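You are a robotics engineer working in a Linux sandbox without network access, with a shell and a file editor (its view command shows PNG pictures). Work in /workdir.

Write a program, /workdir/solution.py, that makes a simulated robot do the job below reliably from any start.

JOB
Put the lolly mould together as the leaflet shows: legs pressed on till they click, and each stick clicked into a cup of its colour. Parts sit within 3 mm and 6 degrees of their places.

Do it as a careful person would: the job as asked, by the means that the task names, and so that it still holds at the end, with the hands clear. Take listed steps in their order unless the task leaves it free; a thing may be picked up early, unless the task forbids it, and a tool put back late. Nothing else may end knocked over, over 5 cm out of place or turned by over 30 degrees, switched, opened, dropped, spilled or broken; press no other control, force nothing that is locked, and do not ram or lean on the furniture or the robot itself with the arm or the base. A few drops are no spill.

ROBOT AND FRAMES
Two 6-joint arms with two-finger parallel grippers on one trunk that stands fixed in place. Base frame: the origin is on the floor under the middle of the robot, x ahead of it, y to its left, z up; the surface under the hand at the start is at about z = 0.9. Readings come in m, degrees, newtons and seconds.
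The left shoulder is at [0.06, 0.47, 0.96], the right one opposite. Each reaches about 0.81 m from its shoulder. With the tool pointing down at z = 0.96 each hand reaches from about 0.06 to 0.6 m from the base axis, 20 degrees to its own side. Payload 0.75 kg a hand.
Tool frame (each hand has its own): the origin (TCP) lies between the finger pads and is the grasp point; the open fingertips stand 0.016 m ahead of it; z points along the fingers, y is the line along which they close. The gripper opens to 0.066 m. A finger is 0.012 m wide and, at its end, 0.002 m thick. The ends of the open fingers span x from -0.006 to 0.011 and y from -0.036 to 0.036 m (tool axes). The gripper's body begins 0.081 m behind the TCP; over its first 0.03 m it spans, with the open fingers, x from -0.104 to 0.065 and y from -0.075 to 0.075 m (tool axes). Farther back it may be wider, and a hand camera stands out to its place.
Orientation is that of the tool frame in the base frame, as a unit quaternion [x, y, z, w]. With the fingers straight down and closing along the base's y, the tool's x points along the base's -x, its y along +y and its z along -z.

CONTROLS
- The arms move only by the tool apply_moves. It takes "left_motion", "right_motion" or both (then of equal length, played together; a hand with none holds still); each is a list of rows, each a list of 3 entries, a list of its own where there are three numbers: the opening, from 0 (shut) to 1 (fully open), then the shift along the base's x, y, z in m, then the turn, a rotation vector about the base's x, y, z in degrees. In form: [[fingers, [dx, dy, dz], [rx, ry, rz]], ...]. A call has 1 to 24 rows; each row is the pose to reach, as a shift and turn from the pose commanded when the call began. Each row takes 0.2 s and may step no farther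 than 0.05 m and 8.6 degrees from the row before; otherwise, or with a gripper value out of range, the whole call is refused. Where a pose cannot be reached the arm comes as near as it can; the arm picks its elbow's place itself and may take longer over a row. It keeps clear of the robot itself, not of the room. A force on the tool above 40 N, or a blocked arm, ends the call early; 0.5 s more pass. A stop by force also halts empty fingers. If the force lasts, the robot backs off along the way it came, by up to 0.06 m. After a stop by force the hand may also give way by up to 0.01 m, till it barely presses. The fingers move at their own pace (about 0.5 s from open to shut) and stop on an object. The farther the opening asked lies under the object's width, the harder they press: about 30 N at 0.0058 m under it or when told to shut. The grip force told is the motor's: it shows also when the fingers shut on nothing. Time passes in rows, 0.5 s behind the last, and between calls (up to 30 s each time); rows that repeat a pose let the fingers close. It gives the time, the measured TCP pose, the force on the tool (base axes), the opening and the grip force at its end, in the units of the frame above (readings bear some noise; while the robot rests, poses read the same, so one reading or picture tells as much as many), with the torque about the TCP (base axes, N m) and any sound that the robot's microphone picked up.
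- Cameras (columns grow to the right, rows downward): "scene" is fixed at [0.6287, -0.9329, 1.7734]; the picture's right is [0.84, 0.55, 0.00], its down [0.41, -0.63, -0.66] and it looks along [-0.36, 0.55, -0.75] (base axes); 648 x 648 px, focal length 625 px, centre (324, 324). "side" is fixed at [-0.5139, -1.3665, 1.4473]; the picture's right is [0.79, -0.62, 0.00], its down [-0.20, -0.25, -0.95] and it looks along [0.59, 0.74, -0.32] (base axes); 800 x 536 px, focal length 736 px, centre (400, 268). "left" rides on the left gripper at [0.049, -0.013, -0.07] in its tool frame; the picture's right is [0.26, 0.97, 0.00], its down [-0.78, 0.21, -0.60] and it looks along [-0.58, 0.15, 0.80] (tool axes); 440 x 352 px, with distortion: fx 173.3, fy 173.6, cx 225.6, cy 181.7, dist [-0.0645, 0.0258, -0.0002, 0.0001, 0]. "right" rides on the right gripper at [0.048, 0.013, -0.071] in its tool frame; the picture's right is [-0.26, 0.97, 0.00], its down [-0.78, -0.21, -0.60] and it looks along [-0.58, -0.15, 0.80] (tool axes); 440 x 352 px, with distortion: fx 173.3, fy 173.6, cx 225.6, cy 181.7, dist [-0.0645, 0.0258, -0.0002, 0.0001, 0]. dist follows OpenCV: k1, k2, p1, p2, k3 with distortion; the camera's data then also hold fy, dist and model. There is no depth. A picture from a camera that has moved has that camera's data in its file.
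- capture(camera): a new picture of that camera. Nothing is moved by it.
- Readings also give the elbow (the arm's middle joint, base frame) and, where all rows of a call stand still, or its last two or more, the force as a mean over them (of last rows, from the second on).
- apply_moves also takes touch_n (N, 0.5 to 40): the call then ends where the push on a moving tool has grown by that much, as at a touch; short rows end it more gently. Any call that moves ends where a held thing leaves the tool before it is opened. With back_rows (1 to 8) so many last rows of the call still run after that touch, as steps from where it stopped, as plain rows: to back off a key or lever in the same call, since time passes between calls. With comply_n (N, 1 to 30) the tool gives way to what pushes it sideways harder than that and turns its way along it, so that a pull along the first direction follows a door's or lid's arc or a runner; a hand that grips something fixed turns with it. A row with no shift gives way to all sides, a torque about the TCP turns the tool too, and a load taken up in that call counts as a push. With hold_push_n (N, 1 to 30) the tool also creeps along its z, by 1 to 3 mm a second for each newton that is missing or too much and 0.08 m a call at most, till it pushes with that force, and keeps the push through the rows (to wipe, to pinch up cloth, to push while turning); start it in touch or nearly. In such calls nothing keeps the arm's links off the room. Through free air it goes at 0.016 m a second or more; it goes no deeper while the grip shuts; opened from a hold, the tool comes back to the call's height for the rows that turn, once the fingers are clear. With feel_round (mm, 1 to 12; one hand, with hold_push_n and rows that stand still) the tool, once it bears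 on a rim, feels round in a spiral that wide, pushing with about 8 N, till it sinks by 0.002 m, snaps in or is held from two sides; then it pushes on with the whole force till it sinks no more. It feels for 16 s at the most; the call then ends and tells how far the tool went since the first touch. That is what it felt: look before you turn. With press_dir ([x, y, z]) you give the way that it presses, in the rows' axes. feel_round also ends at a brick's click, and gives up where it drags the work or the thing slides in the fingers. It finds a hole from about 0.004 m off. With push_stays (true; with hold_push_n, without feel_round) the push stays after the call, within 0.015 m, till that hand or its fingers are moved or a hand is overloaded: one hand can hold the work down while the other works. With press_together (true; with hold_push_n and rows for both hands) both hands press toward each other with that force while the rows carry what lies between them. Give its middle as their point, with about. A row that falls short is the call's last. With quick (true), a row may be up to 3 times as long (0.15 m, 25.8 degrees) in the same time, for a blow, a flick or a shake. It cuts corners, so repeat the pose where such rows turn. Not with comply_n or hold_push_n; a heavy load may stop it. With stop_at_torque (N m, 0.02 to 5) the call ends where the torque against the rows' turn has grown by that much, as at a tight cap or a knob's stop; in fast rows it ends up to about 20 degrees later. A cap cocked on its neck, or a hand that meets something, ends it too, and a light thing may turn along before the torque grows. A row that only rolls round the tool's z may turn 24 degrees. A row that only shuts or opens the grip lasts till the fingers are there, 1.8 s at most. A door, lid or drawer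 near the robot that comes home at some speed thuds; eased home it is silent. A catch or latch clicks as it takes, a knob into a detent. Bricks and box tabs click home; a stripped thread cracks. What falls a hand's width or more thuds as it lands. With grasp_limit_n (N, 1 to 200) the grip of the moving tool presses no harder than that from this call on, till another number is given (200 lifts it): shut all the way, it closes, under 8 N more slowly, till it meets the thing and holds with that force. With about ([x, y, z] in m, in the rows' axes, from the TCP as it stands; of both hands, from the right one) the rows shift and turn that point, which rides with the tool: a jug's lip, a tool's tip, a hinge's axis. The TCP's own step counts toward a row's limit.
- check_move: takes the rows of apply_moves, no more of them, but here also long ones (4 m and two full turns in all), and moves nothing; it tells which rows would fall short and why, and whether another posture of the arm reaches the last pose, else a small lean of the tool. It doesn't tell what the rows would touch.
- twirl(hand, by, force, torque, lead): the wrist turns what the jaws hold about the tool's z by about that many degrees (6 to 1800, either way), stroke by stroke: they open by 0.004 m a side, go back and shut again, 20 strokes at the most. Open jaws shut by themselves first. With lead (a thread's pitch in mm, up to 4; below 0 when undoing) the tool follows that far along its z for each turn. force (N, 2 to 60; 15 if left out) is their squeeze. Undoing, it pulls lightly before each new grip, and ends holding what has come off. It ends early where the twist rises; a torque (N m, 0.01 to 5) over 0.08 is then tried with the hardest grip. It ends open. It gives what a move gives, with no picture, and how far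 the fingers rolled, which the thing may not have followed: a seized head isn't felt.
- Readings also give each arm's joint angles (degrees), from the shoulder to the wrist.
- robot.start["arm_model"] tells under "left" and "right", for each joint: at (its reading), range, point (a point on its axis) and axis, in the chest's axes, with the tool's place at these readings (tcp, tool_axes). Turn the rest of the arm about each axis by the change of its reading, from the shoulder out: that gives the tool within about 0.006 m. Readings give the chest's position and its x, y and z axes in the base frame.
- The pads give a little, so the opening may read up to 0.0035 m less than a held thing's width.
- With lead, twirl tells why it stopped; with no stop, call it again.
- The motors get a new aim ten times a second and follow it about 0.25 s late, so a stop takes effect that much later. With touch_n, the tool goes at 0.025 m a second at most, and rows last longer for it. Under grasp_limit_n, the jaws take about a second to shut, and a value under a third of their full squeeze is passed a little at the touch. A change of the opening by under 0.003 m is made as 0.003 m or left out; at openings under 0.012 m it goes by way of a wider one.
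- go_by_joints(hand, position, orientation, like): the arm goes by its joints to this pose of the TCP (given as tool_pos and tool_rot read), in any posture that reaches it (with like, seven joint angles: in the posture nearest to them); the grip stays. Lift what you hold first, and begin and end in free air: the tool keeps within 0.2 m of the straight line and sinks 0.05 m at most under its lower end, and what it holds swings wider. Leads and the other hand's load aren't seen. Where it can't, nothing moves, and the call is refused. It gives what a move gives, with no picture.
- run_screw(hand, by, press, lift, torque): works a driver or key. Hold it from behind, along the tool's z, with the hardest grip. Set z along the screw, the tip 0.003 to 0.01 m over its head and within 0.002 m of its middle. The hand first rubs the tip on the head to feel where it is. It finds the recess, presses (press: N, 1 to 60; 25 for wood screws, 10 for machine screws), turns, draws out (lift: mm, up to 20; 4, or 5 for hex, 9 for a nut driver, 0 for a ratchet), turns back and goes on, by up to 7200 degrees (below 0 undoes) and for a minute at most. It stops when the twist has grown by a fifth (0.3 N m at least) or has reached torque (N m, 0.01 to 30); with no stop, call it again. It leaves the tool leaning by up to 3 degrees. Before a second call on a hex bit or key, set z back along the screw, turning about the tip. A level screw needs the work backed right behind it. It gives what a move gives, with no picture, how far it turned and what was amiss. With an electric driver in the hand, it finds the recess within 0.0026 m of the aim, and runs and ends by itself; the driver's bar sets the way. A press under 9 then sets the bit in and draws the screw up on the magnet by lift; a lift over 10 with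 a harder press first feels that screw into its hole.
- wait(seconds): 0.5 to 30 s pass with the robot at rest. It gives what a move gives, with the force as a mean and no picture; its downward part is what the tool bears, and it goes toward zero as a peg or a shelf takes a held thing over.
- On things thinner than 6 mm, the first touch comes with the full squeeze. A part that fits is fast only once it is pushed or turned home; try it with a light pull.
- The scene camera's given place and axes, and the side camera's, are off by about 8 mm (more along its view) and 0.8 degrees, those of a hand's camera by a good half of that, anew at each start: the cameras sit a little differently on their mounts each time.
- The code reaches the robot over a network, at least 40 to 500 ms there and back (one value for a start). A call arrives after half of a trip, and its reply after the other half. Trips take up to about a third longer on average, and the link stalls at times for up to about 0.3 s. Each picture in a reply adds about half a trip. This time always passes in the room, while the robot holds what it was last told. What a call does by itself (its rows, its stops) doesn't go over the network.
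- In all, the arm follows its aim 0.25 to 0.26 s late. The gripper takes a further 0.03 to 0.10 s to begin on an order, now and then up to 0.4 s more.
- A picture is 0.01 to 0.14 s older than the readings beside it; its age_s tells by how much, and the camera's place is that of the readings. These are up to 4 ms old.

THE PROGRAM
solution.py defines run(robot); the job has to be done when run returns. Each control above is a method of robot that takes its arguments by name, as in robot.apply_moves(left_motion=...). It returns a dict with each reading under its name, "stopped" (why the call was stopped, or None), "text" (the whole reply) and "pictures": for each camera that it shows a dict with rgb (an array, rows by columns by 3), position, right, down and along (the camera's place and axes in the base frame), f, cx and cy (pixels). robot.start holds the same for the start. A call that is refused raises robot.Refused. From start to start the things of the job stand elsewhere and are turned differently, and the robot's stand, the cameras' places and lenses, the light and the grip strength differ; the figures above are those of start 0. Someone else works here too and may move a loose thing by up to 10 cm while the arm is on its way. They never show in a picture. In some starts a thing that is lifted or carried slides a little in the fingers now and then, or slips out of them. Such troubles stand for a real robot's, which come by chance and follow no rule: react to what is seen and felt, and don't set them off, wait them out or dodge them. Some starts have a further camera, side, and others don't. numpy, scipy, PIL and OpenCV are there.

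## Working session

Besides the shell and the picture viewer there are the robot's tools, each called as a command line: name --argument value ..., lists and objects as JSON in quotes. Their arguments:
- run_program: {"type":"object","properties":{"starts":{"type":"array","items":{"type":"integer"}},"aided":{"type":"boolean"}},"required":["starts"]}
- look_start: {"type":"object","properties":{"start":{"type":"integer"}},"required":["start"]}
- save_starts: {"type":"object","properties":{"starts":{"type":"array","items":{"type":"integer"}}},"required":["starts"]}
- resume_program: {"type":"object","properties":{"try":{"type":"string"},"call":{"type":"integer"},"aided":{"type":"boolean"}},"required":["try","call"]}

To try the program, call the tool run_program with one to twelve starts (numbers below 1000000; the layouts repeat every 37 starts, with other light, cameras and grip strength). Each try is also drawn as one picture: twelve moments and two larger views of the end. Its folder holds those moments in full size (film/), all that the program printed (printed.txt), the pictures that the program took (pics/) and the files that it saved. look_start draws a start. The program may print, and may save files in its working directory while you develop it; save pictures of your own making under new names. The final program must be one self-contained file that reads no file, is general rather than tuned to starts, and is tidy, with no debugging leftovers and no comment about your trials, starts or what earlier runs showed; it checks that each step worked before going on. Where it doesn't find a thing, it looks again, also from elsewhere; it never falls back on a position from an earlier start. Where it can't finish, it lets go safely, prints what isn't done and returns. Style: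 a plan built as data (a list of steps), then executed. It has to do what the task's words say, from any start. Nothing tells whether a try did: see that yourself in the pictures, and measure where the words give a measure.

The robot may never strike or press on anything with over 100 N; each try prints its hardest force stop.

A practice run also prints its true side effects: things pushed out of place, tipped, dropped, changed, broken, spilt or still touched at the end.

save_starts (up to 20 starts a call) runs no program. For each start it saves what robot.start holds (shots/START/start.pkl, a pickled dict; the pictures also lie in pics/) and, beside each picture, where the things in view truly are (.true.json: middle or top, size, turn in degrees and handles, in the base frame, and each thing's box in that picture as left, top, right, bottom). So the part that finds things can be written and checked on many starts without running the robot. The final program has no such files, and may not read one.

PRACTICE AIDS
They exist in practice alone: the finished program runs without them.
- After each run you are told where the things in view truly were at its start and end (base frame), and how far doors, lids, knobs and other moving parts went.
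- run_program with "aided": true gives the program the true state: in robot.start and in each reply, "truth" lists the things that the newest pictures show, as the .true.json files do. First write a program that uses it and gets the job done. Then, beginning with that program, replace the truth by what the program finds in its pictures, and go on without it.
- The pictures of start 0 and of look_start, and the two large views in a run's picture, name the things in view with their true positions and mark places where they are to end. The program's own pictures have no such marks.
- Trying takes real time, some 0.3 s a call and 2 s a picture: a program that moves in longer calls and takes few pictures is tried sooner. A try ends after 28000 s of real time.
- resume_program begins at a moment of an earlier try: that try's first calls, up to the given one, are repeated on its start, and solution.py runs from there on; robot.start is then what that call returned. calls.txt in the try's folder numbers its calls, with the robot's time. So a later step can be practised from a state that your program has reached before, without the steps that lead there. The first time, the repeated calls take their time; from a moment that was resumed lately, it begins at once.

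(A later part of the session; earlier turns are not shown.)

```bash
cd /workdir/dev; ls; ls src; wc -l src/*; ls ../runs | tail -20
```

```text
ba.py
ba2.py
ba3.py
ba_collect.py
brief.py
build.py
cmp.py
e1.py
exp1.py
explib.py
geo.py
grid.py
hook.py
lib.py
mock.py
mont.py
show.py
src
sub.py
t_ctl.py
t_ctl2.py
t_ctl3.py
t_ctl4.py
t_ctl5.py
t_ctl6.py
t_cup.py
t_fing.py
t_fing2.py
t_fing3.py
t_fing4.py
t_held.py
t_plan.py
t_play.py
t_sig.py
t_top.py
t_world.py
a_base.py
b_shapes.py
c_models.py
d_view.py
e_filter.py
f_chain.py
g_arm.py
h_room.py
i_world.py
j_routes.py
k_work.py
l_run.py
  100 src/a_base.py
  142 src/b_shapes.py
   86 src/c_models.py
  118 src/d_view.py
  237 src/e_filter.py
   59 src/f_chain.py
  163 src/g_arm.py
  119 src/h_room.py
  307 src/i_world.py
  206 src/j_routes.py
  134 src/k_work.py
  238 src/l_run.py
 1909 total
003_start0
004_start0
004_start5
005_start0
005_start5
006_start5
007_start32
007_start5
008_start5
008_start62
```

```bash
cd /workdir/dev/src; cat a_base.py b_shapes.py c_models.py d_view.py
```

```text
"""Puts the lolly mould together: two legs, the holder bar, six cups, six sticks.

Everything is located by fitting the parts' outlines to the hand cameras' pictures. One filter
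holds the parts' poses together with the errors of the arms and cameras. Parts that the right hand
cannot reach are brought to it by the left hand.
"""
from contextlib import suppress
from functools import cached_property, lru_cache
from itertools import product
from types import SimpleNamespace

import cv2
import numpy as np
from scipy.spatial import ConvexHull
from scipy.spatial.transform import Rotation

MM = 1e-3
DEG = np.pi / 180
TABLE = 0.9
UP = np.array([0.0, 0.0, 1.0])
HANDS = ("left", "right")


class Failed(Exception):
    """A step did not work out; the text says why."""


# ---------------------------------------------------------------- poses (4 x 4 matrices)

def pose(R=np.eye(3), t=(0, 0, 0)):
    T = np.eye(4)
    T[:3, :3] = R
    T[:3, 3] = t
    return T


def rot(vector):
    return cv2.Rodrigues(np.asarray(vector, float).reshape(3, 1))[0]


def turns(axis, angles):
    """Rotations about one axis by an array of angles."""
    K, angles = np.cross(np.eye(3), axis), np.asarray(angles)[..., None, None]
    return np.eye(3) + np.sin(angles) * K + (1 - np.cos(angles)) * K @ K


def rotvec(R):
    return Rotation.from_matrix(R[:3, :3]).as_rotvec()


def at(x=0.0, y=0.0, z=0.0, yaw=0.0):
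    return pose(rot([0, 0, yaw]), (x, y, z))


def shifted(T, shift):
    return pose(T[:3, :3], T[:3, 3] + shift)


def inverse(T):
    return pose(T[:3, :3].T, -T[:3, :3].T @ T[:3, 3])


def carry(T, points):
    return np.asarray(points) @ T[:3, :3].T + T[:3, 3]


def nudge(T, d):
    """T turned by d[:3] and shifted by d[3:], both in its own axes."""
    return T @ pose(rot(d[:3]), d[3:])


def unit(v):
    return v / np.maximum(np.linalg.norm(v, axis=-1, keepdims=True), 1e-12)


def adjoint(T):
    """Maps a small motion in T's own axes to one about the base frame's origin."""
    R = T[:3, :3]
    return np.block([[R, np.zeros((3, 3))], [np.cross(T[:3, 3], R.T).T, R]])


def turn_onto(a, b):
    """The shortest rotation that takes direction a to direction b."""
    axis = np.cross(a, b)
    return rot(unit(axis) * np.arctan2(np.linalg.norm(axis), a @ b))


def angle_between(a, b):
    return np.arctan2(np.linalg.norm(np.cross(a, b)), a @ b)


def yaw_of(T):
    return np.arctan2(T[1, 0], T[0, 0])


def blend(A, B, s):
    """The pose that lies the share s of the way from A to B."""
    turn = rotvec(B[:3, :3] @ A[:3, :3].T)
    return pose(rot(turn * s) @ A[:3, :3], A[:3, 3] + s * (B[:3, 3] - A[:3, 3]))


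# ---------------------------------------------------------------- shapes
# outline(eye, step) gives the edge points seen from eye, with tangents and outward directions;
# hides(eye, points, grow) tells which lines of sight pass through the shape;
# distance(points) is the distance from its surface; points lie on it. All in the owner's frame.

def dotted(a, b, spacing):
    return np.linspace(a, b, 2 + int(np.linalg.norm(b - a) / spacing))


class Lathe:
    """A solid of revolution; the profile (r, z in mm) runs from the bottom's middle to the top's."""

    def __init__(self, profile, centre=(0, 0), look=None):
        self.profile = np.array(profile, float) * MM
        self.centre = np.array([centre[0], centre[1], 0.0]) * MM
        self.look = look
        self.runs = np.diff(self.profile, axis=0)
        self.normals = unit(np.stack([self.runs[:, 1], -self.runs[:, 0]], 1))
        rings = np.vstack([dotted(a, b, 12 * MM) for a, b in zip(self.profile[1:-2], self.profile[2:-1])])
        self.points = self.centre + np.array([(r * np.cos(a), r * np.sin(a), z) for r, z in np.unique(rings, axis=0)
                                              for a in np.linspace(0, 2 * np.pi, 4 + int(r / (1.5 * MM)), endpoint=False)])

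    def outline(self, eye, step):
        eye = eye - self.centre
        reach, heading = np.hypot(eye[0], eye[1]) + 1e-9, np.arctan2(eye[1], eye[0])
        rows = []
        for i, ((r, z), run, (nr, nz)) in enumerate(zip(self.profile, self.runs, self.normals)):
            length = np.hypot(*run)
            cosine = (r * nr - nz * (eye[2] - z)) / (nr * reach) if abs(nr) > 1e-6 else 2.0
            if abs(cosine) < 1 and length > 0.7 * step:
                count = max(1, int(length / step))
                s = (np.arange(count) + 0.5) / count
                for side in (-1, 1):
                    a = heading + side * np.arccos(cosine)
                    out = np.array([np.cos(a), np.sin(a), 0.0])
                    P = np.outer(r + s * run[0], out) + np.outer(z + s * run[1], UP)
                    rows.append(np.hstack([P, np.tile(np.r_[unit(run[0] * out + run[1] * UP), nr * out + nz * UP], (count, 1))]))
            before = self.normals[i - 1]
            if i and before[0] * nz - before[1] * nr > 1e-6:
                a = np.linspace(0, 2 * np.pi, max(10, int(2 * np.pi * r / step)), endpoint=False)
                out = np.stack([np.cos(a + heading), np.sin(a + heading), 0 * a], 1)
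                facing = [n[0] * (reach * np.cos(a) - r) + n[1] * (eye[2] - z) > 0 for n in (before, (nr, nz))]
                ring = np.hstack([r * out + z * UP, np.cross(UP, out), (before[0] + nr) * out + (before[1] + nz) * UP])
                rows.append(ring[facing[0] != facing[1]])
        rows = np.vstack(rows) if rows else np.zeros((0, 9))
        rows[:, :3] += self.centre
        return rows

    def hides(self, eye, points, grow):
        eye = eye - self.centre
        ray = points - self.centre - eye
        rise = np.where(np.abs(ray[:, 2]) < 1e-9, 1e-9, ray[:, 2])
        tall = self.runs[:, 1] + 2 * min(grow, 0) > 0
        r, z, dr, dz = np.hstack([self.profile[:-1], self.runs])[tall].T[:, :, None]
        low, high = (z - grow - eye[2]) / rise, (z + dz + grow - eye[2]) / rise
        first = np.maximum(np.minimum(low, high), 0)
        last = np.minimum(np.maximum(low, high), 1 - 3 * max(grow, 0) / np.linalg.norm(ray, axis=1))
        r0, r1 = r + grow + dr / dz * (eye[2] - z), dr / dz * rise
        a = ray[:, 0] ** 2 + ray[:, 1] ** 2 - r1 ** 2
        b = ray[:, :2] @ eye[:2] - r0 * r1
        t = np.stack([first, last, np.minimum(np.maximum(-b / np.maximum(a, 1e-12), first), last)])
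        return ((first < last) & ((a * t * t + 2 * b * t + eye[:2] @ eye[:2] - r0 * r0).min(0) < 0)).any(0)

    def distance(self, points):
        local = points - self.centre
        rz = np.stack([np.hypot(local[..., 0], local[..., 1]), local[..., 2]], -1)[..., None, :] - self.profile[:-1]
        s = np.clip((rz * self.runs).sum(-1) / (self.runs ** 2).sum(-1), 0, 1)
        gap = np.linalg.norm(rz - s[..., None] * self.runs, axis=-1).min(-1)
        radius = np.interp(local[..., 2], self.profile[:, 1] + np.arange(len(self.profile)) * 1e-9, self.profile[:, 0])
        return np.where(rz[..., 0, 0] < radius, -gap, gap)


class Block:
    """The convex hull of some corners (mm). It hides things and is in the way, but has no outline."""
    look = None

    def __init__(self, corners, spacing=15):
        corners = np.array(corners, float) * MM
        hull = ConvexHull(corners)
        self.planes = np.unique(hull.equations.round(6), axis=0)
        edges = [np.intersect1d(hull.simplices[i], hull.simplices[j]) for i, near in enumerate(hull.neighbors) for j in near
                 if i < j and hull.equations[i, :3] @ hull.equations[j, :3] < 0.99]
        self.points = np.unique(np.vstack([dotted(*corners[edge], spacing * MM) for edge in edges]), axis=0)

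    def hides(self, eye, points, grow):
        start = self.planes[:, :3] @ eye + self.planes[:, 3] - grow
        if start.max() < 15 * MM:       # the camera's own housing
            return np.zeros(len(points), bool)
        rate = (points - eye) @ self.planes[:, :3].T
        t = -start / np.where(np.abs(rate) < 1e-12, 1e-12, rate)
        enter = np.where(rate < 0, t, 0).max(1)
        leave = np.where(rate < 0, 1, t).min(1)
        return enter < np.minimum(leave, 1 - 3 * max(grow, 0) / np.linalg.norm(points - eye, axis=1))

    def distance(self, points):
        return (points @ self.planes[:, :3].T + self.planes[:, 3]).max(-1)


class Edge:
    """A line (corners in mm) round a level face, which lies to its left.

    seen: "always"; "far" where the wall below it faces away; "near" where that wall faces the eye.
    """
    points = np.zeros((0, 3))

    def __init__(self, corners, look, seen="always", closed=True):
        corners = np.array(corners, float) * MM
        self.corners = np.vstack([corners, corners[:1]]) if closed else corners
        self.look, self.seen = look, seen
        self.runs = np.diff(self.corners, axis=0)
        self.marks = np.r_[0, np.cumsum(np.linalg.norm(self.runs, axis=1))]

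    def outline(self, eye, step):
        count = max(8, int(self.marks[-1] / step))
        s = (np.arange(count) + 0.5) / count * self.marks[-1]
        i = np.searchsorted(self.marks, s) - 1
        along = unit(self.runs[i])
        P = self.corners[i] + along * (s - self.marks[i])[:, None]
        out = np.cross(along, UP)
        near = ((eye - P) * out).sum(1) > 0
        keep = {"always": near | True, "far": ~near, "near": near}[self.seen]
        return np.hstack([P, along, out])[keep]


def box(xs, ys, zs):
    return Block([(x, y, z) for x in xs for y in ys for z in zs])


def rectangle(xs, ys, z):
    return [(xs[0], ys[0], z), (xs[1], ys[0], z), (xs[1], ys[1], z), (xs[0], ys[1], z)]


def rounded(half_x, half_y, radius, z):
    return [(sx * (half_x - radius) + radius * np.cos(a), sy * (half_y - radius) + radius * np.sin(a), z)
            for k, (sx, sy) in enumerate([(1, 1), (-1, 1), (-1, -1), (1, -1)])
            for a in np.linspace(k, k + 1, 7) * np.pi / 2]


def hole(x, y, z, radius):
    return [(x + radius * np.cos(a), y - radius * np.sin(a), z) for a in np.linspace(0, 2 * np.pi, 36, endpoint=False)]


# ---------------------------------------------------------------- the things (mm)
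# Round parts have their origin at the middle of their lower end, the long ones at the middle of
# their underside with x along them. The kit's origin lies under the bar's bed, y away from the robot.

COLOURS = ("pink", "yellow", "teal")
CUP_HOLES = (-110, -66, -22, 22, 66, 110)
PEGS = (-146, 146)
KIT_SLOTS = (-150, -90, -30, 30, 90, 150)
KIT_ROWS = {"stick": 61, "cup": 121}
KIT_LEGS = ((-190.5, -3), (190.5, -3))
KIT_TOP, KIT_PLATE, KIT_SOCKET, KIT_BED = 21, 6, 4, 14
STAND_FLOOR, PEG_TOP, SHOULDER, BAR_TOP, COLLAR, CUP_TOP, PLUG, DISC = 3, 17, 82.5, 10, 63, 78, 46.3, 52.4

PROFILES = {
    "cup": [(0, 0), (7, 0), (10.1, 3.6), (14.7, 59.8), (17.8, 64.6), (18, CUP_TOP), (0, CUP_TOP)],
    "stick": [(0, 0), (2.8, 0), (3.3, 1.5), (3.4, PLUG), (13.1, PLUG), (14.1, PLUG + 2), (14.1, DISC), (19.4, DISC), (19.4, 55.2),
              (7.1, 55.2), (7.5, 91.8), (5.3, 95), (0, 95)],
    "leg": [(0, 0), (12, 0), (12, 4.8), (9.2, 15.6), (9.1, SHOULDER), (5.1, SHOULDER), (5.1, 95.4), (3.9, 98), (0, 98)],
}


def part_shapes(kind, colour=None):
    if kind != "bar":
        return [Lathe(PROFILES[kind], look=colour or "any")]
    return ([box((-161, 161), (-24, 24), (0, BAR_TOP)), Edge(rectangle((-161, 161), (-24, 24), BAR_TOP), "bright")]
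            + [Edge(hole(x, 0, BAR_TOP, 16.5), "bright") for x in CUP_HOLES]
            + [Edge(hole(x, 0, BAR_TOP, 5.6), "bright") for x in PEGS])


def stand_shapes():
    rim = [box((-155, 155), (y, y + 2), (0, 12.5)) for y in (-42, 40)] + [box((x, x + 2), (-32, 32), (0, 12.5)) for x in (-164.5, 162.5)]
    pegs = [Lathe([(0, STAND_FLOOR), (4.7, STAND_FLOOR), (4.7, 14.6), (3.6, 15.8), (0, PEG_TOP)], (x, 0), "any") for x in PEGS]
    return rim + pegs + [box((-158, 158), (-36, 36), (0, STAND_FLOOR)), Edge(rounded(165, 42.5, 14, 12.9), "white")]


def kit_shapes():
    block, plate = rectangle((-210, 210), (31, 153), KIT_TOP), rectangle((-210, 210), (-31, 31), KIT_PLATE)
    return ([box((-210, 210), (31, 153), (0, KIT_TOP)), box((-210, 210), (-31, 31), (0, KIT_PLATE)),
             Edge(block[1:] + block[:1], "grey", "far", False), Edge(plate[3:] + plate[:3], "grey", "far", False),
             Edge(block[:2], "bright", "near", False)]
            + [box((x - 4, x + 4), (-28, 28), (KIT_PLATE, KIT_BED)) for x in (-80, 80)]
            + [box((x - 4, x + 4), (y - 4, y + 4), (KIT_PLATE, PEG_TOP)) for x, y in KIT_LEGS]
            + [Edge(hole(x, KIT_ROWS[kind], KIT_TOP, r), "bright") for x in KIT_SLOTS for kind, r in (("cup", 13), ("stick", 3.5))])


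def leaflet_shapes():
    """The board with the leaflet, which leans back to the right of the kit; in the kit's frame."""
    return [Block([(x, y, z) for x in (630, 1070) for y, z in ((-15, 0), (200, 0), (125, 270), (160, 270))], 25)]


class Lines:
    """Straight pieces of outline (start, end, outward direction), as on the fingers."""
    look, points = "dark", Edge.points

    def __init__(self, pieces):
        self.pieces = np.array(pieces, float) * MM

    def outline(self, eye, step):
        rows = []
        for start, end, out in self.pieces:
            count = max(3, int(np.linalg.norm(end - start) / step))
            s = (np.arange(count) + 0.5) / count
            rows.append(np.hstack([start + np.outer(s, end - start), np.tile(np.r_[unit(end - start), out], (count, 1))]))
        return np.vstack(rows)


# One finger, its y counted from the face that grips.
FINGER = dict(tip=(9, 0.07, 15.5), toe=(-0.9, -0.18, 14.9), tip_back=(9, 0.44, 15.5), knee=(20, 4, -39),
              knee_back=(19.8, 22.7, -37.2), heel=(-24.7, 6.16, -52.9))


def hand_shapes(gap):
    shapes = [box((-25, 25), (-79, 79), (-110, -78)), box((20, 69), (-33, 33), (-112, -66)),
              box((-108, -20), (-27, 27), (-142, -81)), box((-38, 38), (-41, 41), (-235, -108))]
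    for side in (-1, 1):
        def placed(points):
            return [(x, side * (y + gap / MM / 2), z) for x, y, z in points]
        tip, toe, tip_back, knee, knee_back, heel = FINGER.values()
        shapes += [Block(placed([tip, toe, tip_back, (-1, 1.5, 15), knee, knee_back, heel, (-25, 24, -52)]), 6),
                   Block(placed([(x, y, z) for x, z in ((21, -38), (27, -44), (27, -54), (20, -81), (-27, -81), (-27, -52))
                                 for y in (4, 25)])),
                   Lines([placed([tip_back, knee_back]) + [(1, side, 1)], placed([tip, toe]) + [(0, -side, 1)],
                          placed([toe, heel]) + [(-1, -side, 0)]])]
    return shapes


# ---------------------------------------------------------------- pictures

# How an edge looks: weights of red, green and blue for a value that falls from inside to outside.
LOOKS = {"bright": (0.33, 0.33, 0.33), "dark": (-0.33, -0.33, -0.33), "white": (-0.35, 0.15, 1.0), "grey": (-1.0, 0.0, 1.0)}


def ramp(value, low, high):
    return np.clip((value - low) / (high - low), 0, 1)


class View:
    """One picture with its lens."""

    def __init__(self, picture):
        self.image = cv2.GaussianBlur(np.asarray(picture["rgb"], np.float32), (0, 0), 0.7)
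        self.size = np.array(self.image.shape[1::-1])
        self.focal = np.array([picture["f"], picture.get("fy", picture["f"])])
        self.centre = np.array([picture["cx"], picture["cy"]])
        self.distortion = np.array(picture.get("dist", np.zeros(5)), float)
        hue, saturation, value = cv2.split(cv2.cvtColor(self.image / 255, cv2.COLOR_RGB2HSV))

        def near(middle, half):
            return ramp(np.abs((hue - middle + 180) % 360 - 180), half + 6, half - 6) * ramp(value, 0.10, 0.18)
        self.shares = {"pink": near(340, 26) * ramp(saturation, 0.18, 0.34),
                       "yellow": near(46, 15) * ramp(saturation, 0.52, 0.68),
                       "teal": near(170, 35) * ramp(saturation, 0.18, 0.36)}
        self.coolness = np.log((self.image[..., 2] + 8) / (self.image[..., 0] + 8))
        self.fields, self.fits = {}, {}

    def project(self, points):
        """Pixels of points given in the camera's axes."""
        xy = points[..., :2] / np.maximum(points[..., 2:], 1e-4)
        r2 = np.minimum((xy ** 2).sum(-1, keepdims=True), 5.0)
        k1, k2, p1, p2, k3 = self.distortion
        x, y = xy[..., :1], xy[..., 1:]
        skew = np.concatenate([2 * p1 * x * y + p2 * (r2 + 2 * x * x), p1 * (r2 + 2 * y * y) + 2 * p2 * x * y], -1)
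        return (xy * (1 + r2 * (k1 + r2 * (k2 + r2 * k3))) + skew) * self.focal + self.centre

    def rays(self, pixels):
        """Lines of sight of pixels, in the camera's axes."""
        rays = np.concatenate([(pixels - self.centre) / self.focal, np.ones(pixels.shape[:-1] + (1,))], -1)
        for _ in range(12):
            rays[..., :2] += (pixels - self.project(rays)) / self.focal
        return rays

    def contains(self, pixels, margin=3):
        return ((pixels > margin) & (pixels < self.size - 1 - margin)).all(-1)

    @staticmethod
    def read(image, pixels):
        pixels = pixels.astype(np.float32)
        return cv2.remap(image, pixels[..., 0], pixels[..., 1], cv2.INTER_LINEAR, borderMode=cv2.BORDER_REPLICATE)

    def field(self, look, blur):
        """Where edges of this look face (as x + iy), evened out in strength and blurred, for coarse searches."""
        if (look, blur) not in self.fields:
            if look in COLOURS:
                value = cv2.GaussianBlur(self.shares[look], (0, 0), 0.8) * 100
            elif look == "dark":
                value = -45 * np.log(self.image.mean(2).clip(25, 130))
            elif look == "white":
                value = 100 * self.coolness
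            else:
                value = self.image @ np.float32(LOOKS.get(look, LOOKS["bright"]))
            fall = -np.dstack(np.gradient(value)[::-1])
            strength = np.linalg.norm(fall, axis=2, keepdims=True)
            fall = cv2.GaussianBlur((fall * strength / (strength ** 2 + 25)).astype(np.float32), (0, 0), blur) * blur / 1.2
            self.fields[look, blur] = np.pad(fall[1:-1, 1:-1, 0] + 1j * fall[1:-1, 1:-1, 1], 1)
        return self.fields[look, blur]

    def agreement(self, pixels, normals, looks, blur):
        """How well each row of pixels lies on edges that face the normals' way."""
        total = np.zeros(len(pixels))
        column, row = (np.rint(pixels[..., k].clip(0, self.size[k] - 1)).astype(np.int32) for k in (0, 1))
        index = row * int(self.size[0]) + column
        for look in set(looks):
            chosen = looks == look
            facing = (self.field(look, blur).take(index[:, chosen]) * (normals[chosen] @ [1, -1j]).astype(np.complex64)).real
            total += (np.abs(facing) * 0.6 if look == "any" else facing).sum(1)
        return total / len(looks)

    def shows(self, colour, pixels):
        """The share of some pixels that have a colour."""
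        return self.read(self.shares[colour], pixels[None]).mean()

    def find_edges(self, pixels, normals, looks, reach):
        """For each point: the offset of the best edge along its normal, how clear that edge is,
        and whether the point lies amid its own colour, where no edge can be expected."""
        offsets = np.arange(-reach - 2.5, reach + 2.6, 0.5)
        lines = pixels[:, None] + offsets[:, None] * normals[:, None]
        beside = (normals[:, ::-1] * [1, -1])[:, None]
        profile = sum(self.read(self.image, lines + k * beside) for k in (-1, 0, 1)) / 3
        fall = profile[:, 2:-6] - profile[:, 6:-2]
        strength = np.linalg.norm(fall, axis=2) * 0.58
        gate = np.ones_like(strength)
        amid = np.zeros(len(pixels), bool)
        for look in set(looks):
            chosen = looks == look
            if look in LOOKS:
                strength[chosen] = fall[chosen] @ np.float32(LOOKS[look])
            if look == "dark":
                gate[chosen] = ramp(profile[chosen, :-8].mean(2), 110, 70) * ramp(profile[chosen, 8:].mean(2), 70, 100)
            elif look == "white":
                coolness = self.read(self.coolness, lines[chosen])
                gate[chosen] = ramp(coolness[:, :-8] - coolness[:, 8:], 0.04, 0.14)
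            elif look in COLOURS:
                share = self.read(self.shares[look], lines[chosen])
                inside = self.read(self.shares[look], lines[chosen] - normals[chosen, None])
                gate[chosen] = (0.55 + 0.45 * np.maximum(share, inside)[:, :-8]) * (1 - share[:, 8:])
                amid[chosen] = share[:, len(offsets) // 2 - 3:len(offsets) // 2 + 5].min(1) > 0.5
        before, here, after = strength[:, :-2], strength[:, 1:-1], strength[:, 2:]
        clear = np.where((here >= before) & (here > after), gate[:, 1:-1] * ramp(here, 3, 8) * here / (np.abs(here) + 10), 0)
        best = (clear * np.exp(-0.5 * (offsets[5:-5] / reach) ** 2)).argmax(1)
        before, here, after, clear = (a[np.arange(len(best)), best] for a in (before, here, after, clear))
        fine = 0.25 * (after - before) / np.maximum(2 * here - before - after, 1e-6)
        return offsets[5:-5][best] + fine.clip(-0.25, 0.25), clear, amid
```

```bash
cd /workdir/dev/src; cat e_filter.py f_chain.py g_arm.py
```

```text
# ---------------------------------------------------------------- the filter

def spread(turn, shift):
    """Six standard deviations, from degrees and mm (one number or three each)."""
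    return np.r_[np.broadcast_to(turn, 3) * DEG, np.broadcast_to(shift, 3) * MM]


class Estimate:
    """All unknown errors as one Gaussian."""

    def __init__(self):
        self.mean = np.zeros(0)
        self.cov = np.zeros((0, 0))

    def add(self, count):
        self.mean = np.r_[self.mean, np.zeros(count)]
        self.cov = np.pad(self.cov, (0, count))
        return slice(len(self.mean) - count, len(self.mean))

    def reset(self, block, cov):
        self.mean[block] = 0
        self.cov[block, :] = self.cov[:, block] = 0
        self.cov[block, block] = cov

    def fade(self, block, kept, sigma):
        """Keeps a share of what is known about a block; the rest is drawn anew."""
        self.mean[block] *= kept
        self.cov[block, :] *= kept
        self.cov[:, block] *= kept
        self.cov[block, block] += (1 - kept ** 2) * np.diag(sigma ** 2)

    def measure(self, gains, surprise, sigma):
        """Takes in one measured value, given by how much it exceeds what was expected."""
        reach = self.cov @ gains
        share = reach / (gains @ reach + sigma ** 2)
        self.mean, self.cov = self.mean + share * surprise, self.cov - np.outer(share, reach)

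    def saved(self):
        return self.mean.copy(), self.cov.copy()

    def restore(self, saved):
        self.mean, self.cov = saved[0].copy(), saved[1].copy()


class Body:
    """A rigid thing whose pose is estimated relative to a parent (None: the base frame)."""

    def __init__(self, estimate, kind, shapes=(), colour=None):
        self.estimate, self.kind, self.colour = estimate, kind, colour
        self.block = estimate.add(6)
        self.parent, self.anchor, self.known = None, np.eye(4), False
        self.reshape(shapes)

    def reshape(self, shapes):
        self.drawn = [shape for shape in shapes if shape.look]
        self.solids = [shape for shape in shapes if len(shape.points)]
        self.points = np.vstack([shape.points for shape in self.solids] or [np.zeros((1, 3))])
        self.middle = (self.points.min(0) + self.points.max(0)) / 2
        self.radius = np.linalg.norm(self.points - self.middle, axis=1).max()

    def __str__(self):
        return f"{self.colour} {self.kind}" if self.colour else self.kind

    def put(self, parent, local, sigma, pivot=None):
        """Sets the pose anew; sigma is given in the parent's axes, with the turns about pivot."""
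        self.parent, self.anchor, self.known = parent, local, True
        self.estimate.reset(self.block, self.covariance(local, sigma, pivot))

    def loosen(self, sigma, pivot=None):
        """Allows for an unknown motion; sigma is given as for put."""
        self.estimate.cov[self.block, self.block] += self.covariance(self.local, sigma, pivot)

    @staticmethod
    def covariance(local, sigma, pivot):
        to_own = adjoint(inverse(local) @ pose(t=local[:3, 3] if pivot is None else pivot))
        return to_own @ np.diag(sigma ** 2) @ to_own.T

    @property
    def local(self):
        return nudge(self.anchor, self.estimate.mean[self.block])

    @property
    def pose(self):
        return self.local if self.parent is None else self.parent.pose @ self.local

    def off(self, place):
        """How far its lower end (the bar: its worse end) lies beside and above a place, and how much it tilts."""
        ends = np.array([[x * MM, 0, 0] for x in (PEGS if self.kind == "bar" else [0])])
        T = self.pose
        gaps = carry(T, ends) - carry(place, ends)
        return np.linalg.norm(gaps[:, :2], axis=1).max(), gaps[:, 2].max(), angle_between(T[:3, 2], place[:3, 2])

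    def jacobian(self):
        """How the body moves with the filter's unknowns."""
        J = np.zeros((6, len(self.estimate.mean))) if self.parent is None else self.parent.jacobian()
        J[:, self.block] += adjoint(self.pose)
        return J


class Outline:
    """The visible edge points of a body in a view, as predicted now."""

    def __init__(self, view, camera, body, others, spacing=3.0):
        camera_pose, body_pose = camera.pose, body.pose
        eye = carry(inverse(body_pose), camera_pose[:3, 3])
        step = max(np.linalg.norm(eye), 0.09) * spacing / view.focal[0]
        found = [(shape.outline(eye, step), shape.look) for shape in body.drawn]
        rows = np.vstack([rows for rows, _ in found])
        looks = np.concatenate([[look] * len(rows) for rows, look in found if len(rows)] or [[]])
        self.to_camera = inverse(camera_pose)
        to_camera = self.to_camera @ body_pose
        seen = carry(to_camera, rows[:, :3])
        keep = (seen[:, 2] > 0.015) & view.contains(view.project(seen))
        self.index = np.flatnonzero(keep)
        for other in [body] * (body.kind != "tool") + [o for o in others if o is not body]:
            to_other = inverse(other.pose) @ body_pose
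            other_eye, points = carry(to_other, eye), carry(to_other, rows[self.index, :3])
            passing = np.linalg.norm(np.cross(unit(points - other_eye), other.middle - other_eye), axis=1) < other.radius + 2 * MM
            if passing.any():
                grow = -0.3 * MM if other is body else HALO.get(other.kind, 0.8) * MM
                hidden = np.any([shape.hides(other_eye, points, grow) for shape in other.solids], 0)
                self.index = self.index[~hidden]
        rows, self.looks = rows[self.index], looks[self.index]
        self.count = len(rows)
        self.points = carry(body_pose, rows[:, :3])
        seen = carry(to_camera, rows[:, :3])
        self.pixels = view.project(seen)
        # Pixels per metre that a point moves along the base frame's axes.
        self.rates = np.stack([view.project(seen + axis * 1e-5) - self.pixels for axis in camera_pose[:3, :3]], -1) / 1e-5
        along = np.einsum("nij,nj->ni", self.rates, rows[:, 3:6] @ body_pose[:3, :3].T)
        across = np.cross(rows[:, 3:6], rows[:, :3] - eye)
        across *= np.sign((across * rows[:, 6:]).sum(1))[:, None]
        normals = unit(along[:, ::-1] * [1, -1])
        outward = np.einsum("nij,nj->ni", self.rates, across @ body_pose[:3, :3].T)
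        self.normals = normals * np.sign((normals * outward).sum(1))[:, None]

    def gains(self):
        """Pixels that each point moves along its normal, for a small motion of the body."""
        g = np.einsum("ni,nij->nj", self.normals, self.rates)
        return np.hstack([np.cross(self.points, g), g])


# Edges are not looked for this close (mm) to something in front of them.
HALO = {"tool": 1.5, "kit": -0.3, "stand": -0.3, "bar": 0.0}


# The share of its outline that has to be found for a body to count as seen.
NEEDED = {"tool": 0.9, "bar": 0.72, "stand": 0.65, "kit": 0.65, "leg": 0.55, "cup": 0.65, "stick": 0.65}
# The number of edge points that it takes to find it anew.
MIN_HITS = {"bar": 90, "stand": 55, "leg": 20, "cup": 16, "stick": 14}


class Fit:
    """What came of laying a body's outline on a picture."""

    def __init__(self, body, count, hits=0, misses=0, surprise=0.0):
        self.count, self.hits, self.surprise = count, hits, surprise
        self.score = hits / max(hits + misses, 1)
        self.merit = hits - 2 * misses - surprise ** 2 / 2
        self.good = hits >= 12 and self.score > NEEDED[body.kind] and surprise < 6

    def __bool__(self):
        return bool(self.good)


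def coarse_motion(view, outline, cov, limit):
    """Searches an outline's likely motions, up to limit pixels, on a grid; gives the one that suits the picture best."""
    some = slice(None, None, max(1, outline.count // 90))
    points, rates = outline.points[some], outline.rates[some]
    moves = np.concatenate([np.cross(points[:, None], rates), rates], -1).reshape(-1, 6)
    values, vectors = np.linalg.eigh(cov)
    root = vectors * np.sqrt(values.clip(0))
    _, sizes, modes = np.linalg.svd(moves @ root / np.sqrt(len(points)), full_matrices=False)
    if sizes[0] < 1.0:
        return np.zeros(6)
    spans = np.minimum(3 * sizes, limit)
    cell = 2.0
    while np.prod(2 * np.floor(spans / cell) + 1) > 60000:
        cell *= 1.15
    axes = [np.arange(-np.floor(span / cell), np.floor(span / cell) + 1) * cell for span in spans]
    grid = np.stack(np.meshgrid(*axes), -1).reshape(-1, 6)
    grid = grid[((grid / np.maximum(spans, 1e-9)) ** 2).sum(1) < 1.2] / np.maximum(sizes, 1e-9)
    motions = grid @ modes @ root.T
    pixels = np.float32(outline.pixels[some]) + (np.float32(motions) @ np.float32(moves.T)).reshape(len(grid), -1, 2)
    look = outline.normals[some], outline.looks[some], 1.2 if cell < 3 else 2.0
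    unlikely = 0.006 * (grid ** 2).sum(1)
    best = np.argsort(unlikely - view.agreement(pixels, *look))[:1500]
    motions = motions[best]
    moved = points + np.cross(motions[:, None, :3], points) + motions[:, None, 3:]
    return motions[(view.agreement(view.project(carry(outline.to_camera, moved)), *look) - unlikely[best]).argmax()]


def fit(view, camera, body, others, limit=30):
    """Lays the body's outline on the picture; where it suits, the estimate takes it in."""
    estimate = body.estimate
    outline = Outline(view, camera, body, others)
    if outline.count < 12:
        return Fit(body, outline.count)
    before = estimate.mean.copy()
    link = body.jacobian() - camera.jacobian()
    reach = estimate.cov @ link.T
    cov = link @ reach
    estimate.mean = before + reach @ np.linalg.pinv(cov, 1e-10) @ coarse_motion(view, outline, cov, limit)
    for search, tolerance in ((4, 2.5), (3, 1.5), (2.5, 1.0), (2, 0.7), (2, 0.7)):
        outline = Outline(view, camera, body, others)
        if outline.count < 10:
            estimate.mean = before
            return Fit(body, outline.count)
        offsets, clear, amid = view.find_edges(outline.pixels, outline.normals, outline.looks, search)
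        # The last column lets all edges lie a little outward or inward, as blur and glare make them.
        gains = np.hstack([outline.gains(), np.ones((outline.count, 1))])
        link = body.jacobian() - camera.jacobian()
        reach = estimate.cov @ link.T
        cov = link @ reach
        moved = link @ (estimate.mean - before)
        left = offsets
        for _ in range(4):
            weights = clear / (1 + (left / tolerance) ** 2) ** 2
            weights = weights / 0.4 ** 2 / np.sqrt(max(1, weights.sum() / 12))
            info = gains.T @ (gains * weights[:, None]) + np.diag([0] * 6 + [1 / 0.3 ** 2])
            pull = gains.T @ (weights * offsets)
            info6 = info[:6, :6] - np.outer(info[:6, 6], info[:6, 6]) / info[6, 6]
            force = np.linalg.solve(np.eye(6) + info6 @ cov, pull[:6] - info[:6, 6] * pull[6] / info[6, 6] + info6 @ moved)
            step = cov @ force - moved
            left = offsets - gains @ np.r_[step, (pull[6] - info[6, :6] @ step) / info[6, 6]]
        estimate.mean = before + reach @ force
    hits = (clear > 0.25) & (np.abs(left) < 1.0)
    hits &= not body.colour or view.shows(body.colour, outline.pixels - 1.5 * outline.normals) > 0.3
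    result = Fit(body, outline.count, int(hits.sum()), int((~hits & ~amid).sum()), float(np.sqrt(max(force @ cov @ force, 0))))
    if result:
        estimate.cov = estimate.cov - reach @ np.linalg.solve(np.eye(6) + info6 @ cov, info6) @ reach.T
        estimate.cov = (estimate.cov + estimate.cov.T) / 2
    else:
        estimate.mean = before
    return result



# ---------------------------------------------------------------- the arm's joints

class Chain:
    """The six joints of one arm: waist, shoulder, elbow and a wrist whose three axes meet."""
    JOINTS = [0, 1, 3, 4, 5, 6]

    def __init__(self, model, chest):
        self.limits = np.array(model["range"])[self.JOINTS] * DEG
        self.points = carry(chest, np.array(model["point"])[self.JOINTS])
        self.axes = unit(np.array(model["axis"])[self.JOINTS] @ chest[:3, :3].T)
        self.tool = chest @ pose(Rotation.from_matrix(np.array(model["tool_axes"]).T).as_matrix(), model["tcp"])
        self.points, self.axes, self.tool = self.placed(-np.array(model["at"])[self.JOINTS] * DEG)
        self.shoulder, elbow, wrist = self.points[[1, 2, 4]]
        self.wrist_in_tool = carry(inverse(self.tool), wrist)
        self.ahead = unit(np.cross(self.axes[1], UP))
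        self.lengths = [np.linalg.norm(link) for link in (elbow - self.shoulder, wrist - elbow)]
        self.slopes = [np.arctan2(link[2], link @ self.ahead) for link in (elbow - self.shoulder, wrist - elbow)]

    def placed(self, angles):
        """The joints' points and axes, and the tool's pose, at these angles."""
        T, points, axes = np.eye(4), [], []
        for point, axis, angle in zip(self.points, self.axes, angles):
            points.append(carry(T, point))
            axes.append(T[:3, :3] @ axis)
            R = rot(axis * angle)
            T = T @ pose(R, point - R @ point)
        return np.array(points), np.array(axes), T @ self.tool

    def twists(self, angles):
        """The tool's motion about the base frame's origin for each joint (columns)."""
        points, axes, _ = self.placed(angles)
        return np.vstack([axes.T, np.cross(points, axes).T])

    def load(self, angles):
        """The torques (N m) that the arm's own weight puts on its joints."""
        points, axes, tool = self.placed(angles)
        weights = [(5.4, points[2], 2), (5.4, points[4], 3), (3.9, carry(tool, [0, 0, -0.12]), 6)]
        return sum(newtons * np.cross(axes, point - points)[:, 2] * (np.arange(6) < borne_by) for newtons, point, borne_by in weights)

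    def solve(self, tools):
        """Joint angles for tool poses, and how far (rad) they stay from limits, a stretched arm and a straight wrist."""
        wrist = tools[..., :3, :3] @ self.wrist_in_tool + tools[..., :3, 3] - self.shoulder
        heading = np.arctan2(np.cross(self.ahead, wrist)[..., 2], wrist @ self.ahead)
        span = np.linalg.norm(wrist, axis=-1)
        upper, fore = self.lengths
        cosine = (span ** 2 - upper ** 2 - fore ** 2) / (2 * upper * fore)
        bend = np.arccos(cosine.clip(-1, 1))
        slope = np.arcsin(wrist[..., 2] / span) + np.arctan2(fore * np.sin(bend), upper + fore * np.cos(bend))
        shoulder, pitch = self.slopes[0] - slope, self.slopes[1] - slope + bend
        undone = turns(self.axes[1], -pitch) @ turns(UP, -heading)
        basis = np.array([self.axes[3], self.axes[4], np.cross(self.axes[3], self.axes[4])])
        M = basis @ undone @ tools[..., :3, :3] @ self.tool[:3, :3].T @ basis.T
        angles = np.stack([heading * self.axes[0, 2], shoulder, pitch - shoulder, np.arctan2(M[..., 1, 0], -M[..., 2, 0]),
                           np.arccos(M[..., 0, 0].clip(-1, 1)), np.arctan2(M[..., 0, 1], M[..., 0, 2])], -1)
        margin = np.minimum(angles - self.limits[:, 0], self.limits[:, 1] - angles).min(-1)
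        stretch = np.where(cosine < 1, bend - 20 * DEG, 1 - cosine - 20 * DEG)
        return angles, np.minimum.reduce([margin, stretch, angles[..., 4] - 10 * DEG])


# ---------------------------------------------------------------- the arms

FULL_GAP = 66 * MM
STIFFNESS = np.array([85.0, 265, 227, 25, 60, 15])      # N m per rad of each joint
PLAY = np.array([0.26, 0.15, 0.12, 0.12, 0.14, 0.26]) * DEG     # how far a joint trails its aim through friction
PLAY_PER_LOAD = np.array([0, 0.12, 0.12, 0, 0, 0]) * DEG        # and how much more for each N m that it bears
PINCH = np.array([3.5, 0, 8]) * MM                      # the point between the fingertips that meets a part's axis


class Tool(Body):
    """A gripper. It lies off its reading by errors of the joints, and by a rest that changes as it moves."""
    ERRORS = np.r_[np.full(6, 1.0 * DEG), np.full(3, 1.0 * DEG), spread(1.2, 3), np.full(3, 3 * MM)]
    REST = spread(0.5, 1.8)

    def __init__(self, estimate, chain, reading):
        super().__init__(estimate, "tool")
        self.chain, self.errors = chain, estimate.add(len(self.ERRORS))
        estimate.reset(self.errors, np.diag(self.ERRORS ** 2))
        self.put(None, reading, self.REST)
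        self.gains = self.gains_at(reading)

    def gains_at(self, reading):
        """Its motion, in its own axes, for each error: joint offsets, sag under weight, its mount, the arm's place."""
        twists = self.chain.twists(self.chain.solve(reading)[0])
        levers = (np.cross(twists[:3].T, carry(reading, [0, 0, -0.12])) + twists[3:].T)[:, 2]
        sag = (twists * levers)[:, [1, 2, 4]] / [0.5, 0.3, 0.08]
        to_own = adjoint(inverse(reading))
        return np.hstack([to_own @ twists, to_own @ sag, np.eye(6), to_own[:, 3:]])

    def moved_to(self, reading):
        step = inverse(self.anchor) @ reading
        way = np.linalg.norm(step[:3, 3]) / 0.25 + np.linalg.norm(rotvec(step)) / (60 * DEG)
        if way > 0.002:
            self.estimate.fade(self.block, np.exp(-way - 0.01), self.REST)
        self.anchor, self.gains = reading, self.gains_at(reading)

    @property
    def local(self):
        return nudge(self.anchor, self.gains @ self.estimate.mean[self.errors] + self.estimate.mean[self.block])

    def jacobian(self):
        J = super().jacobian()
        J[:, self.errors] = J[:, self.block] @ self.gains
        return J

    def reading_for(self, T):
        """What the arm will read when the tool truly is at T."""
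        reading = T
        for _ in range(2):
            error = self.gains_at(reading) @ self.estimate.mean[self.errors] + self.estimate.mean[self.block]
            reading = T @ inverse(nudge(np.eye(4), error))
        return reading


class Arm:
    """One arm with its gripper and camera. Poses are true ones unless they are called readings."""

    def __init__(self, robot, estimate, hand):
        start = robot.start
        self.robot, self.hand, self.side = robot, hand, 1 if hand == "left" else -1
        self.chain = Chain(start["arm_model"][hand], pose(np.array(start["chest axes"]).T, start["chest position"]))
        self.tool = Tool(estimate, self.chain, self.reading_in(start))
        self.camera = Body(estimate, "camera")
        picture = start["pictures"].get(hand) or robot.capture(camera=hand)["pictures"][hand]
        axes = Rotation.from_matrix(np.array([picture["right"], picture["down"], picture["along"]]).T).as_matrix()
        self.camera.put(self.tool, inverse(self.tool.anchor) @ pose(axes, picture["position"]), spread(0.35, 5))
        self.lens = View(picture)
        self.backdrop = np.asarray(picture["rgb"])      # the brightest of its pictures, till the fingers are found in it
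        self.lead, self.opening, self.gap, self.clicks = np.zeros(6), FULL_GAP, -1.0, 0
        self.held, self.hold = None, None
        self.take_in(start)

    def reading_in(self, reply):
        return pose(Rotation.from_quat(reply[self.hand + "_tool_rot"]).as_matrix(), reply[self.hand + "_tool_pos"])

    def take_in(self, reply):
        self.tool.moved_to(self.reading_in(reply))
        self.angles = self.chain.solve(self.tool.anchor)[0]
        self.force = np.array(reply[self.hand + "_wrist_force"])
        if abs(reply[self.hand + "_finger_gap"] - self.gap) > 0.3 * MM:
            self.gap = reply[self.hand + "_finger_gap"]
            self.tool.reshape(hand_shapes(self.gap))

    def capture(self):
        """A new picture. The first ones also tell where the camera sits, by the open fingers in them."""
        picture = self.robot.capture(camera=self.hand)["pictures"][self.hand]
        if self.backdrop is not None and self.gap > FULL_GAP - 1.5 * MM:
            self.backdrop = np.maximum(self.backdrop, picture["rgb"])
            if fit(View(dict(picture, rgb=self.backdrop)), self.camera, self.tool, [], 40):
                self.backdrop = None
        return View(picture)

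    def send(self, aims):
        """One call that takes the joints' aims through these angles, raised by what the arm sags."""
        start, *poses = [self.chain.placed(aim + self.chain.load(aim) / STIFFNESS)[2] for aim in [self.angles + self.lead] + aims]
        rows = [[float(np.clip(self.opening / FULL_GAP, 0, 1)), (T[:3, 3] - start[:3, 3]).tolist(),
                 (rotvec(T[:3, :3] @ start[:3, :3].T) / DEG).tolist()] for T in poses]
        try:
            reply = self.robot.apply_moves(**{self.hand + "_motion": rows})
        except self.robot.Refused as refusal:
            raise Failed(f"a move was refused: {refusal}")
        for arm in self.pair:
            before = arm.angles
            arm.take_in(reply)
            arm.lead = arm.lead + before - arm.angles
        self.clicks += any("heard" in line and ("snap" in line or "click" in line) for line in reply["text"].splitlines())
        self.lead = np.zeros(6) if reply["stopped"] else aims[-1] - self.angles
        if reply["stopped"]:
            raise Failed(f"the {self.hand} arm stopped: {reply['stopped']}")
        if any(arm.held and arm.gap < 1.5 * MM for arm in self.pair):
            raise Failed("a part has slipped out of the fingers")

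    def follow(self, path, free=True):
        """Goes through a list of joint angles. Each joint's aim leads it by the play that its friction makes."""
        for first in range(0, len(path), 23):
            aims, last, lead = [], self.angles, self.lead
            for angles in path[first:first + 23]:
                play = PLAY + PLAY_PER_LOAD * np.abs(self.chain.load(angles))
                wanted = np.clip(0.7 * lead + 20 * (angles - last), -play, play)
                lead = lead + (wanted - lead) / max(1, np.abs(wanted - lead).max() / (1.2 * DEG))
                aims.append(angles + lead)
                last = angles
            self.send(aims + aims[-1:])
            if free:
                self.lead = np.clip(0.4 * lead + 0.6 * self.lead, -play, play)

    def glide(self, *goals, pace=12 * MM, free=True):
        """Goes through poses in straight lines, by steps of pace. Not free: it may meet something."""
        readings = [self.tool.anchor]
        for goal in goals:
            start, end = readings[-1], self.tool.reading_for(goal)
            step = inverse(start) @ end
            count = 1 + int(max(np.linalg.norm(step[:3, 3]) / pace, np.linalg.norm(rotvec(step)) / (4 * DEG)))
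            readings += [blend(start, end, (k + 1) / count) for k in range(count)]
        path, margin = self.chain.solve(np.array(readings[1:]))
        if margin.min() < -15 * DEG:
            raise Failed(f"a pose is out of the {self.hand} arm's reach")
        self.follow(list(path), free)

    def miss(self, goal):
        """How far the fingers and what they hold are from where they should be."""
        step = inverse(self.tool.pose) @ goal
        return np.linalg.norm(step[:3, 3]) + 0.05 * np.linalg.norm(rotvec(step))

    def settle(self, goal, tolerance):
        """Makes up for a miss, unless the hand rests on something."""
        for _ in range(2):
            if self.miss(goal) > tolerance and self.force[2] < 7:
                self.glide(goal)

    def grip(self, opening):
        """Opens or shuts the fingers and waits till they rest."""
        self.opening = opening
        self.send([self.angles + self.lead] * 4)

    def press(self, newtons):
        """Pushes straight down, harder row by row."""
        force = -UP * newtons
        start, end = self.lead, self.chain.twists(self.angles).T @ np.r_[np.cross(self.tool.anchor[:3, 3], force), force] / STIFFNESS
        count = 2 + int(np.abs(end - start).max() / (1.5 * DEG))
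        self.send([self.angles + start + (end - start) * min(1, (k + 1) / count) for k in range(count + 1)])
```

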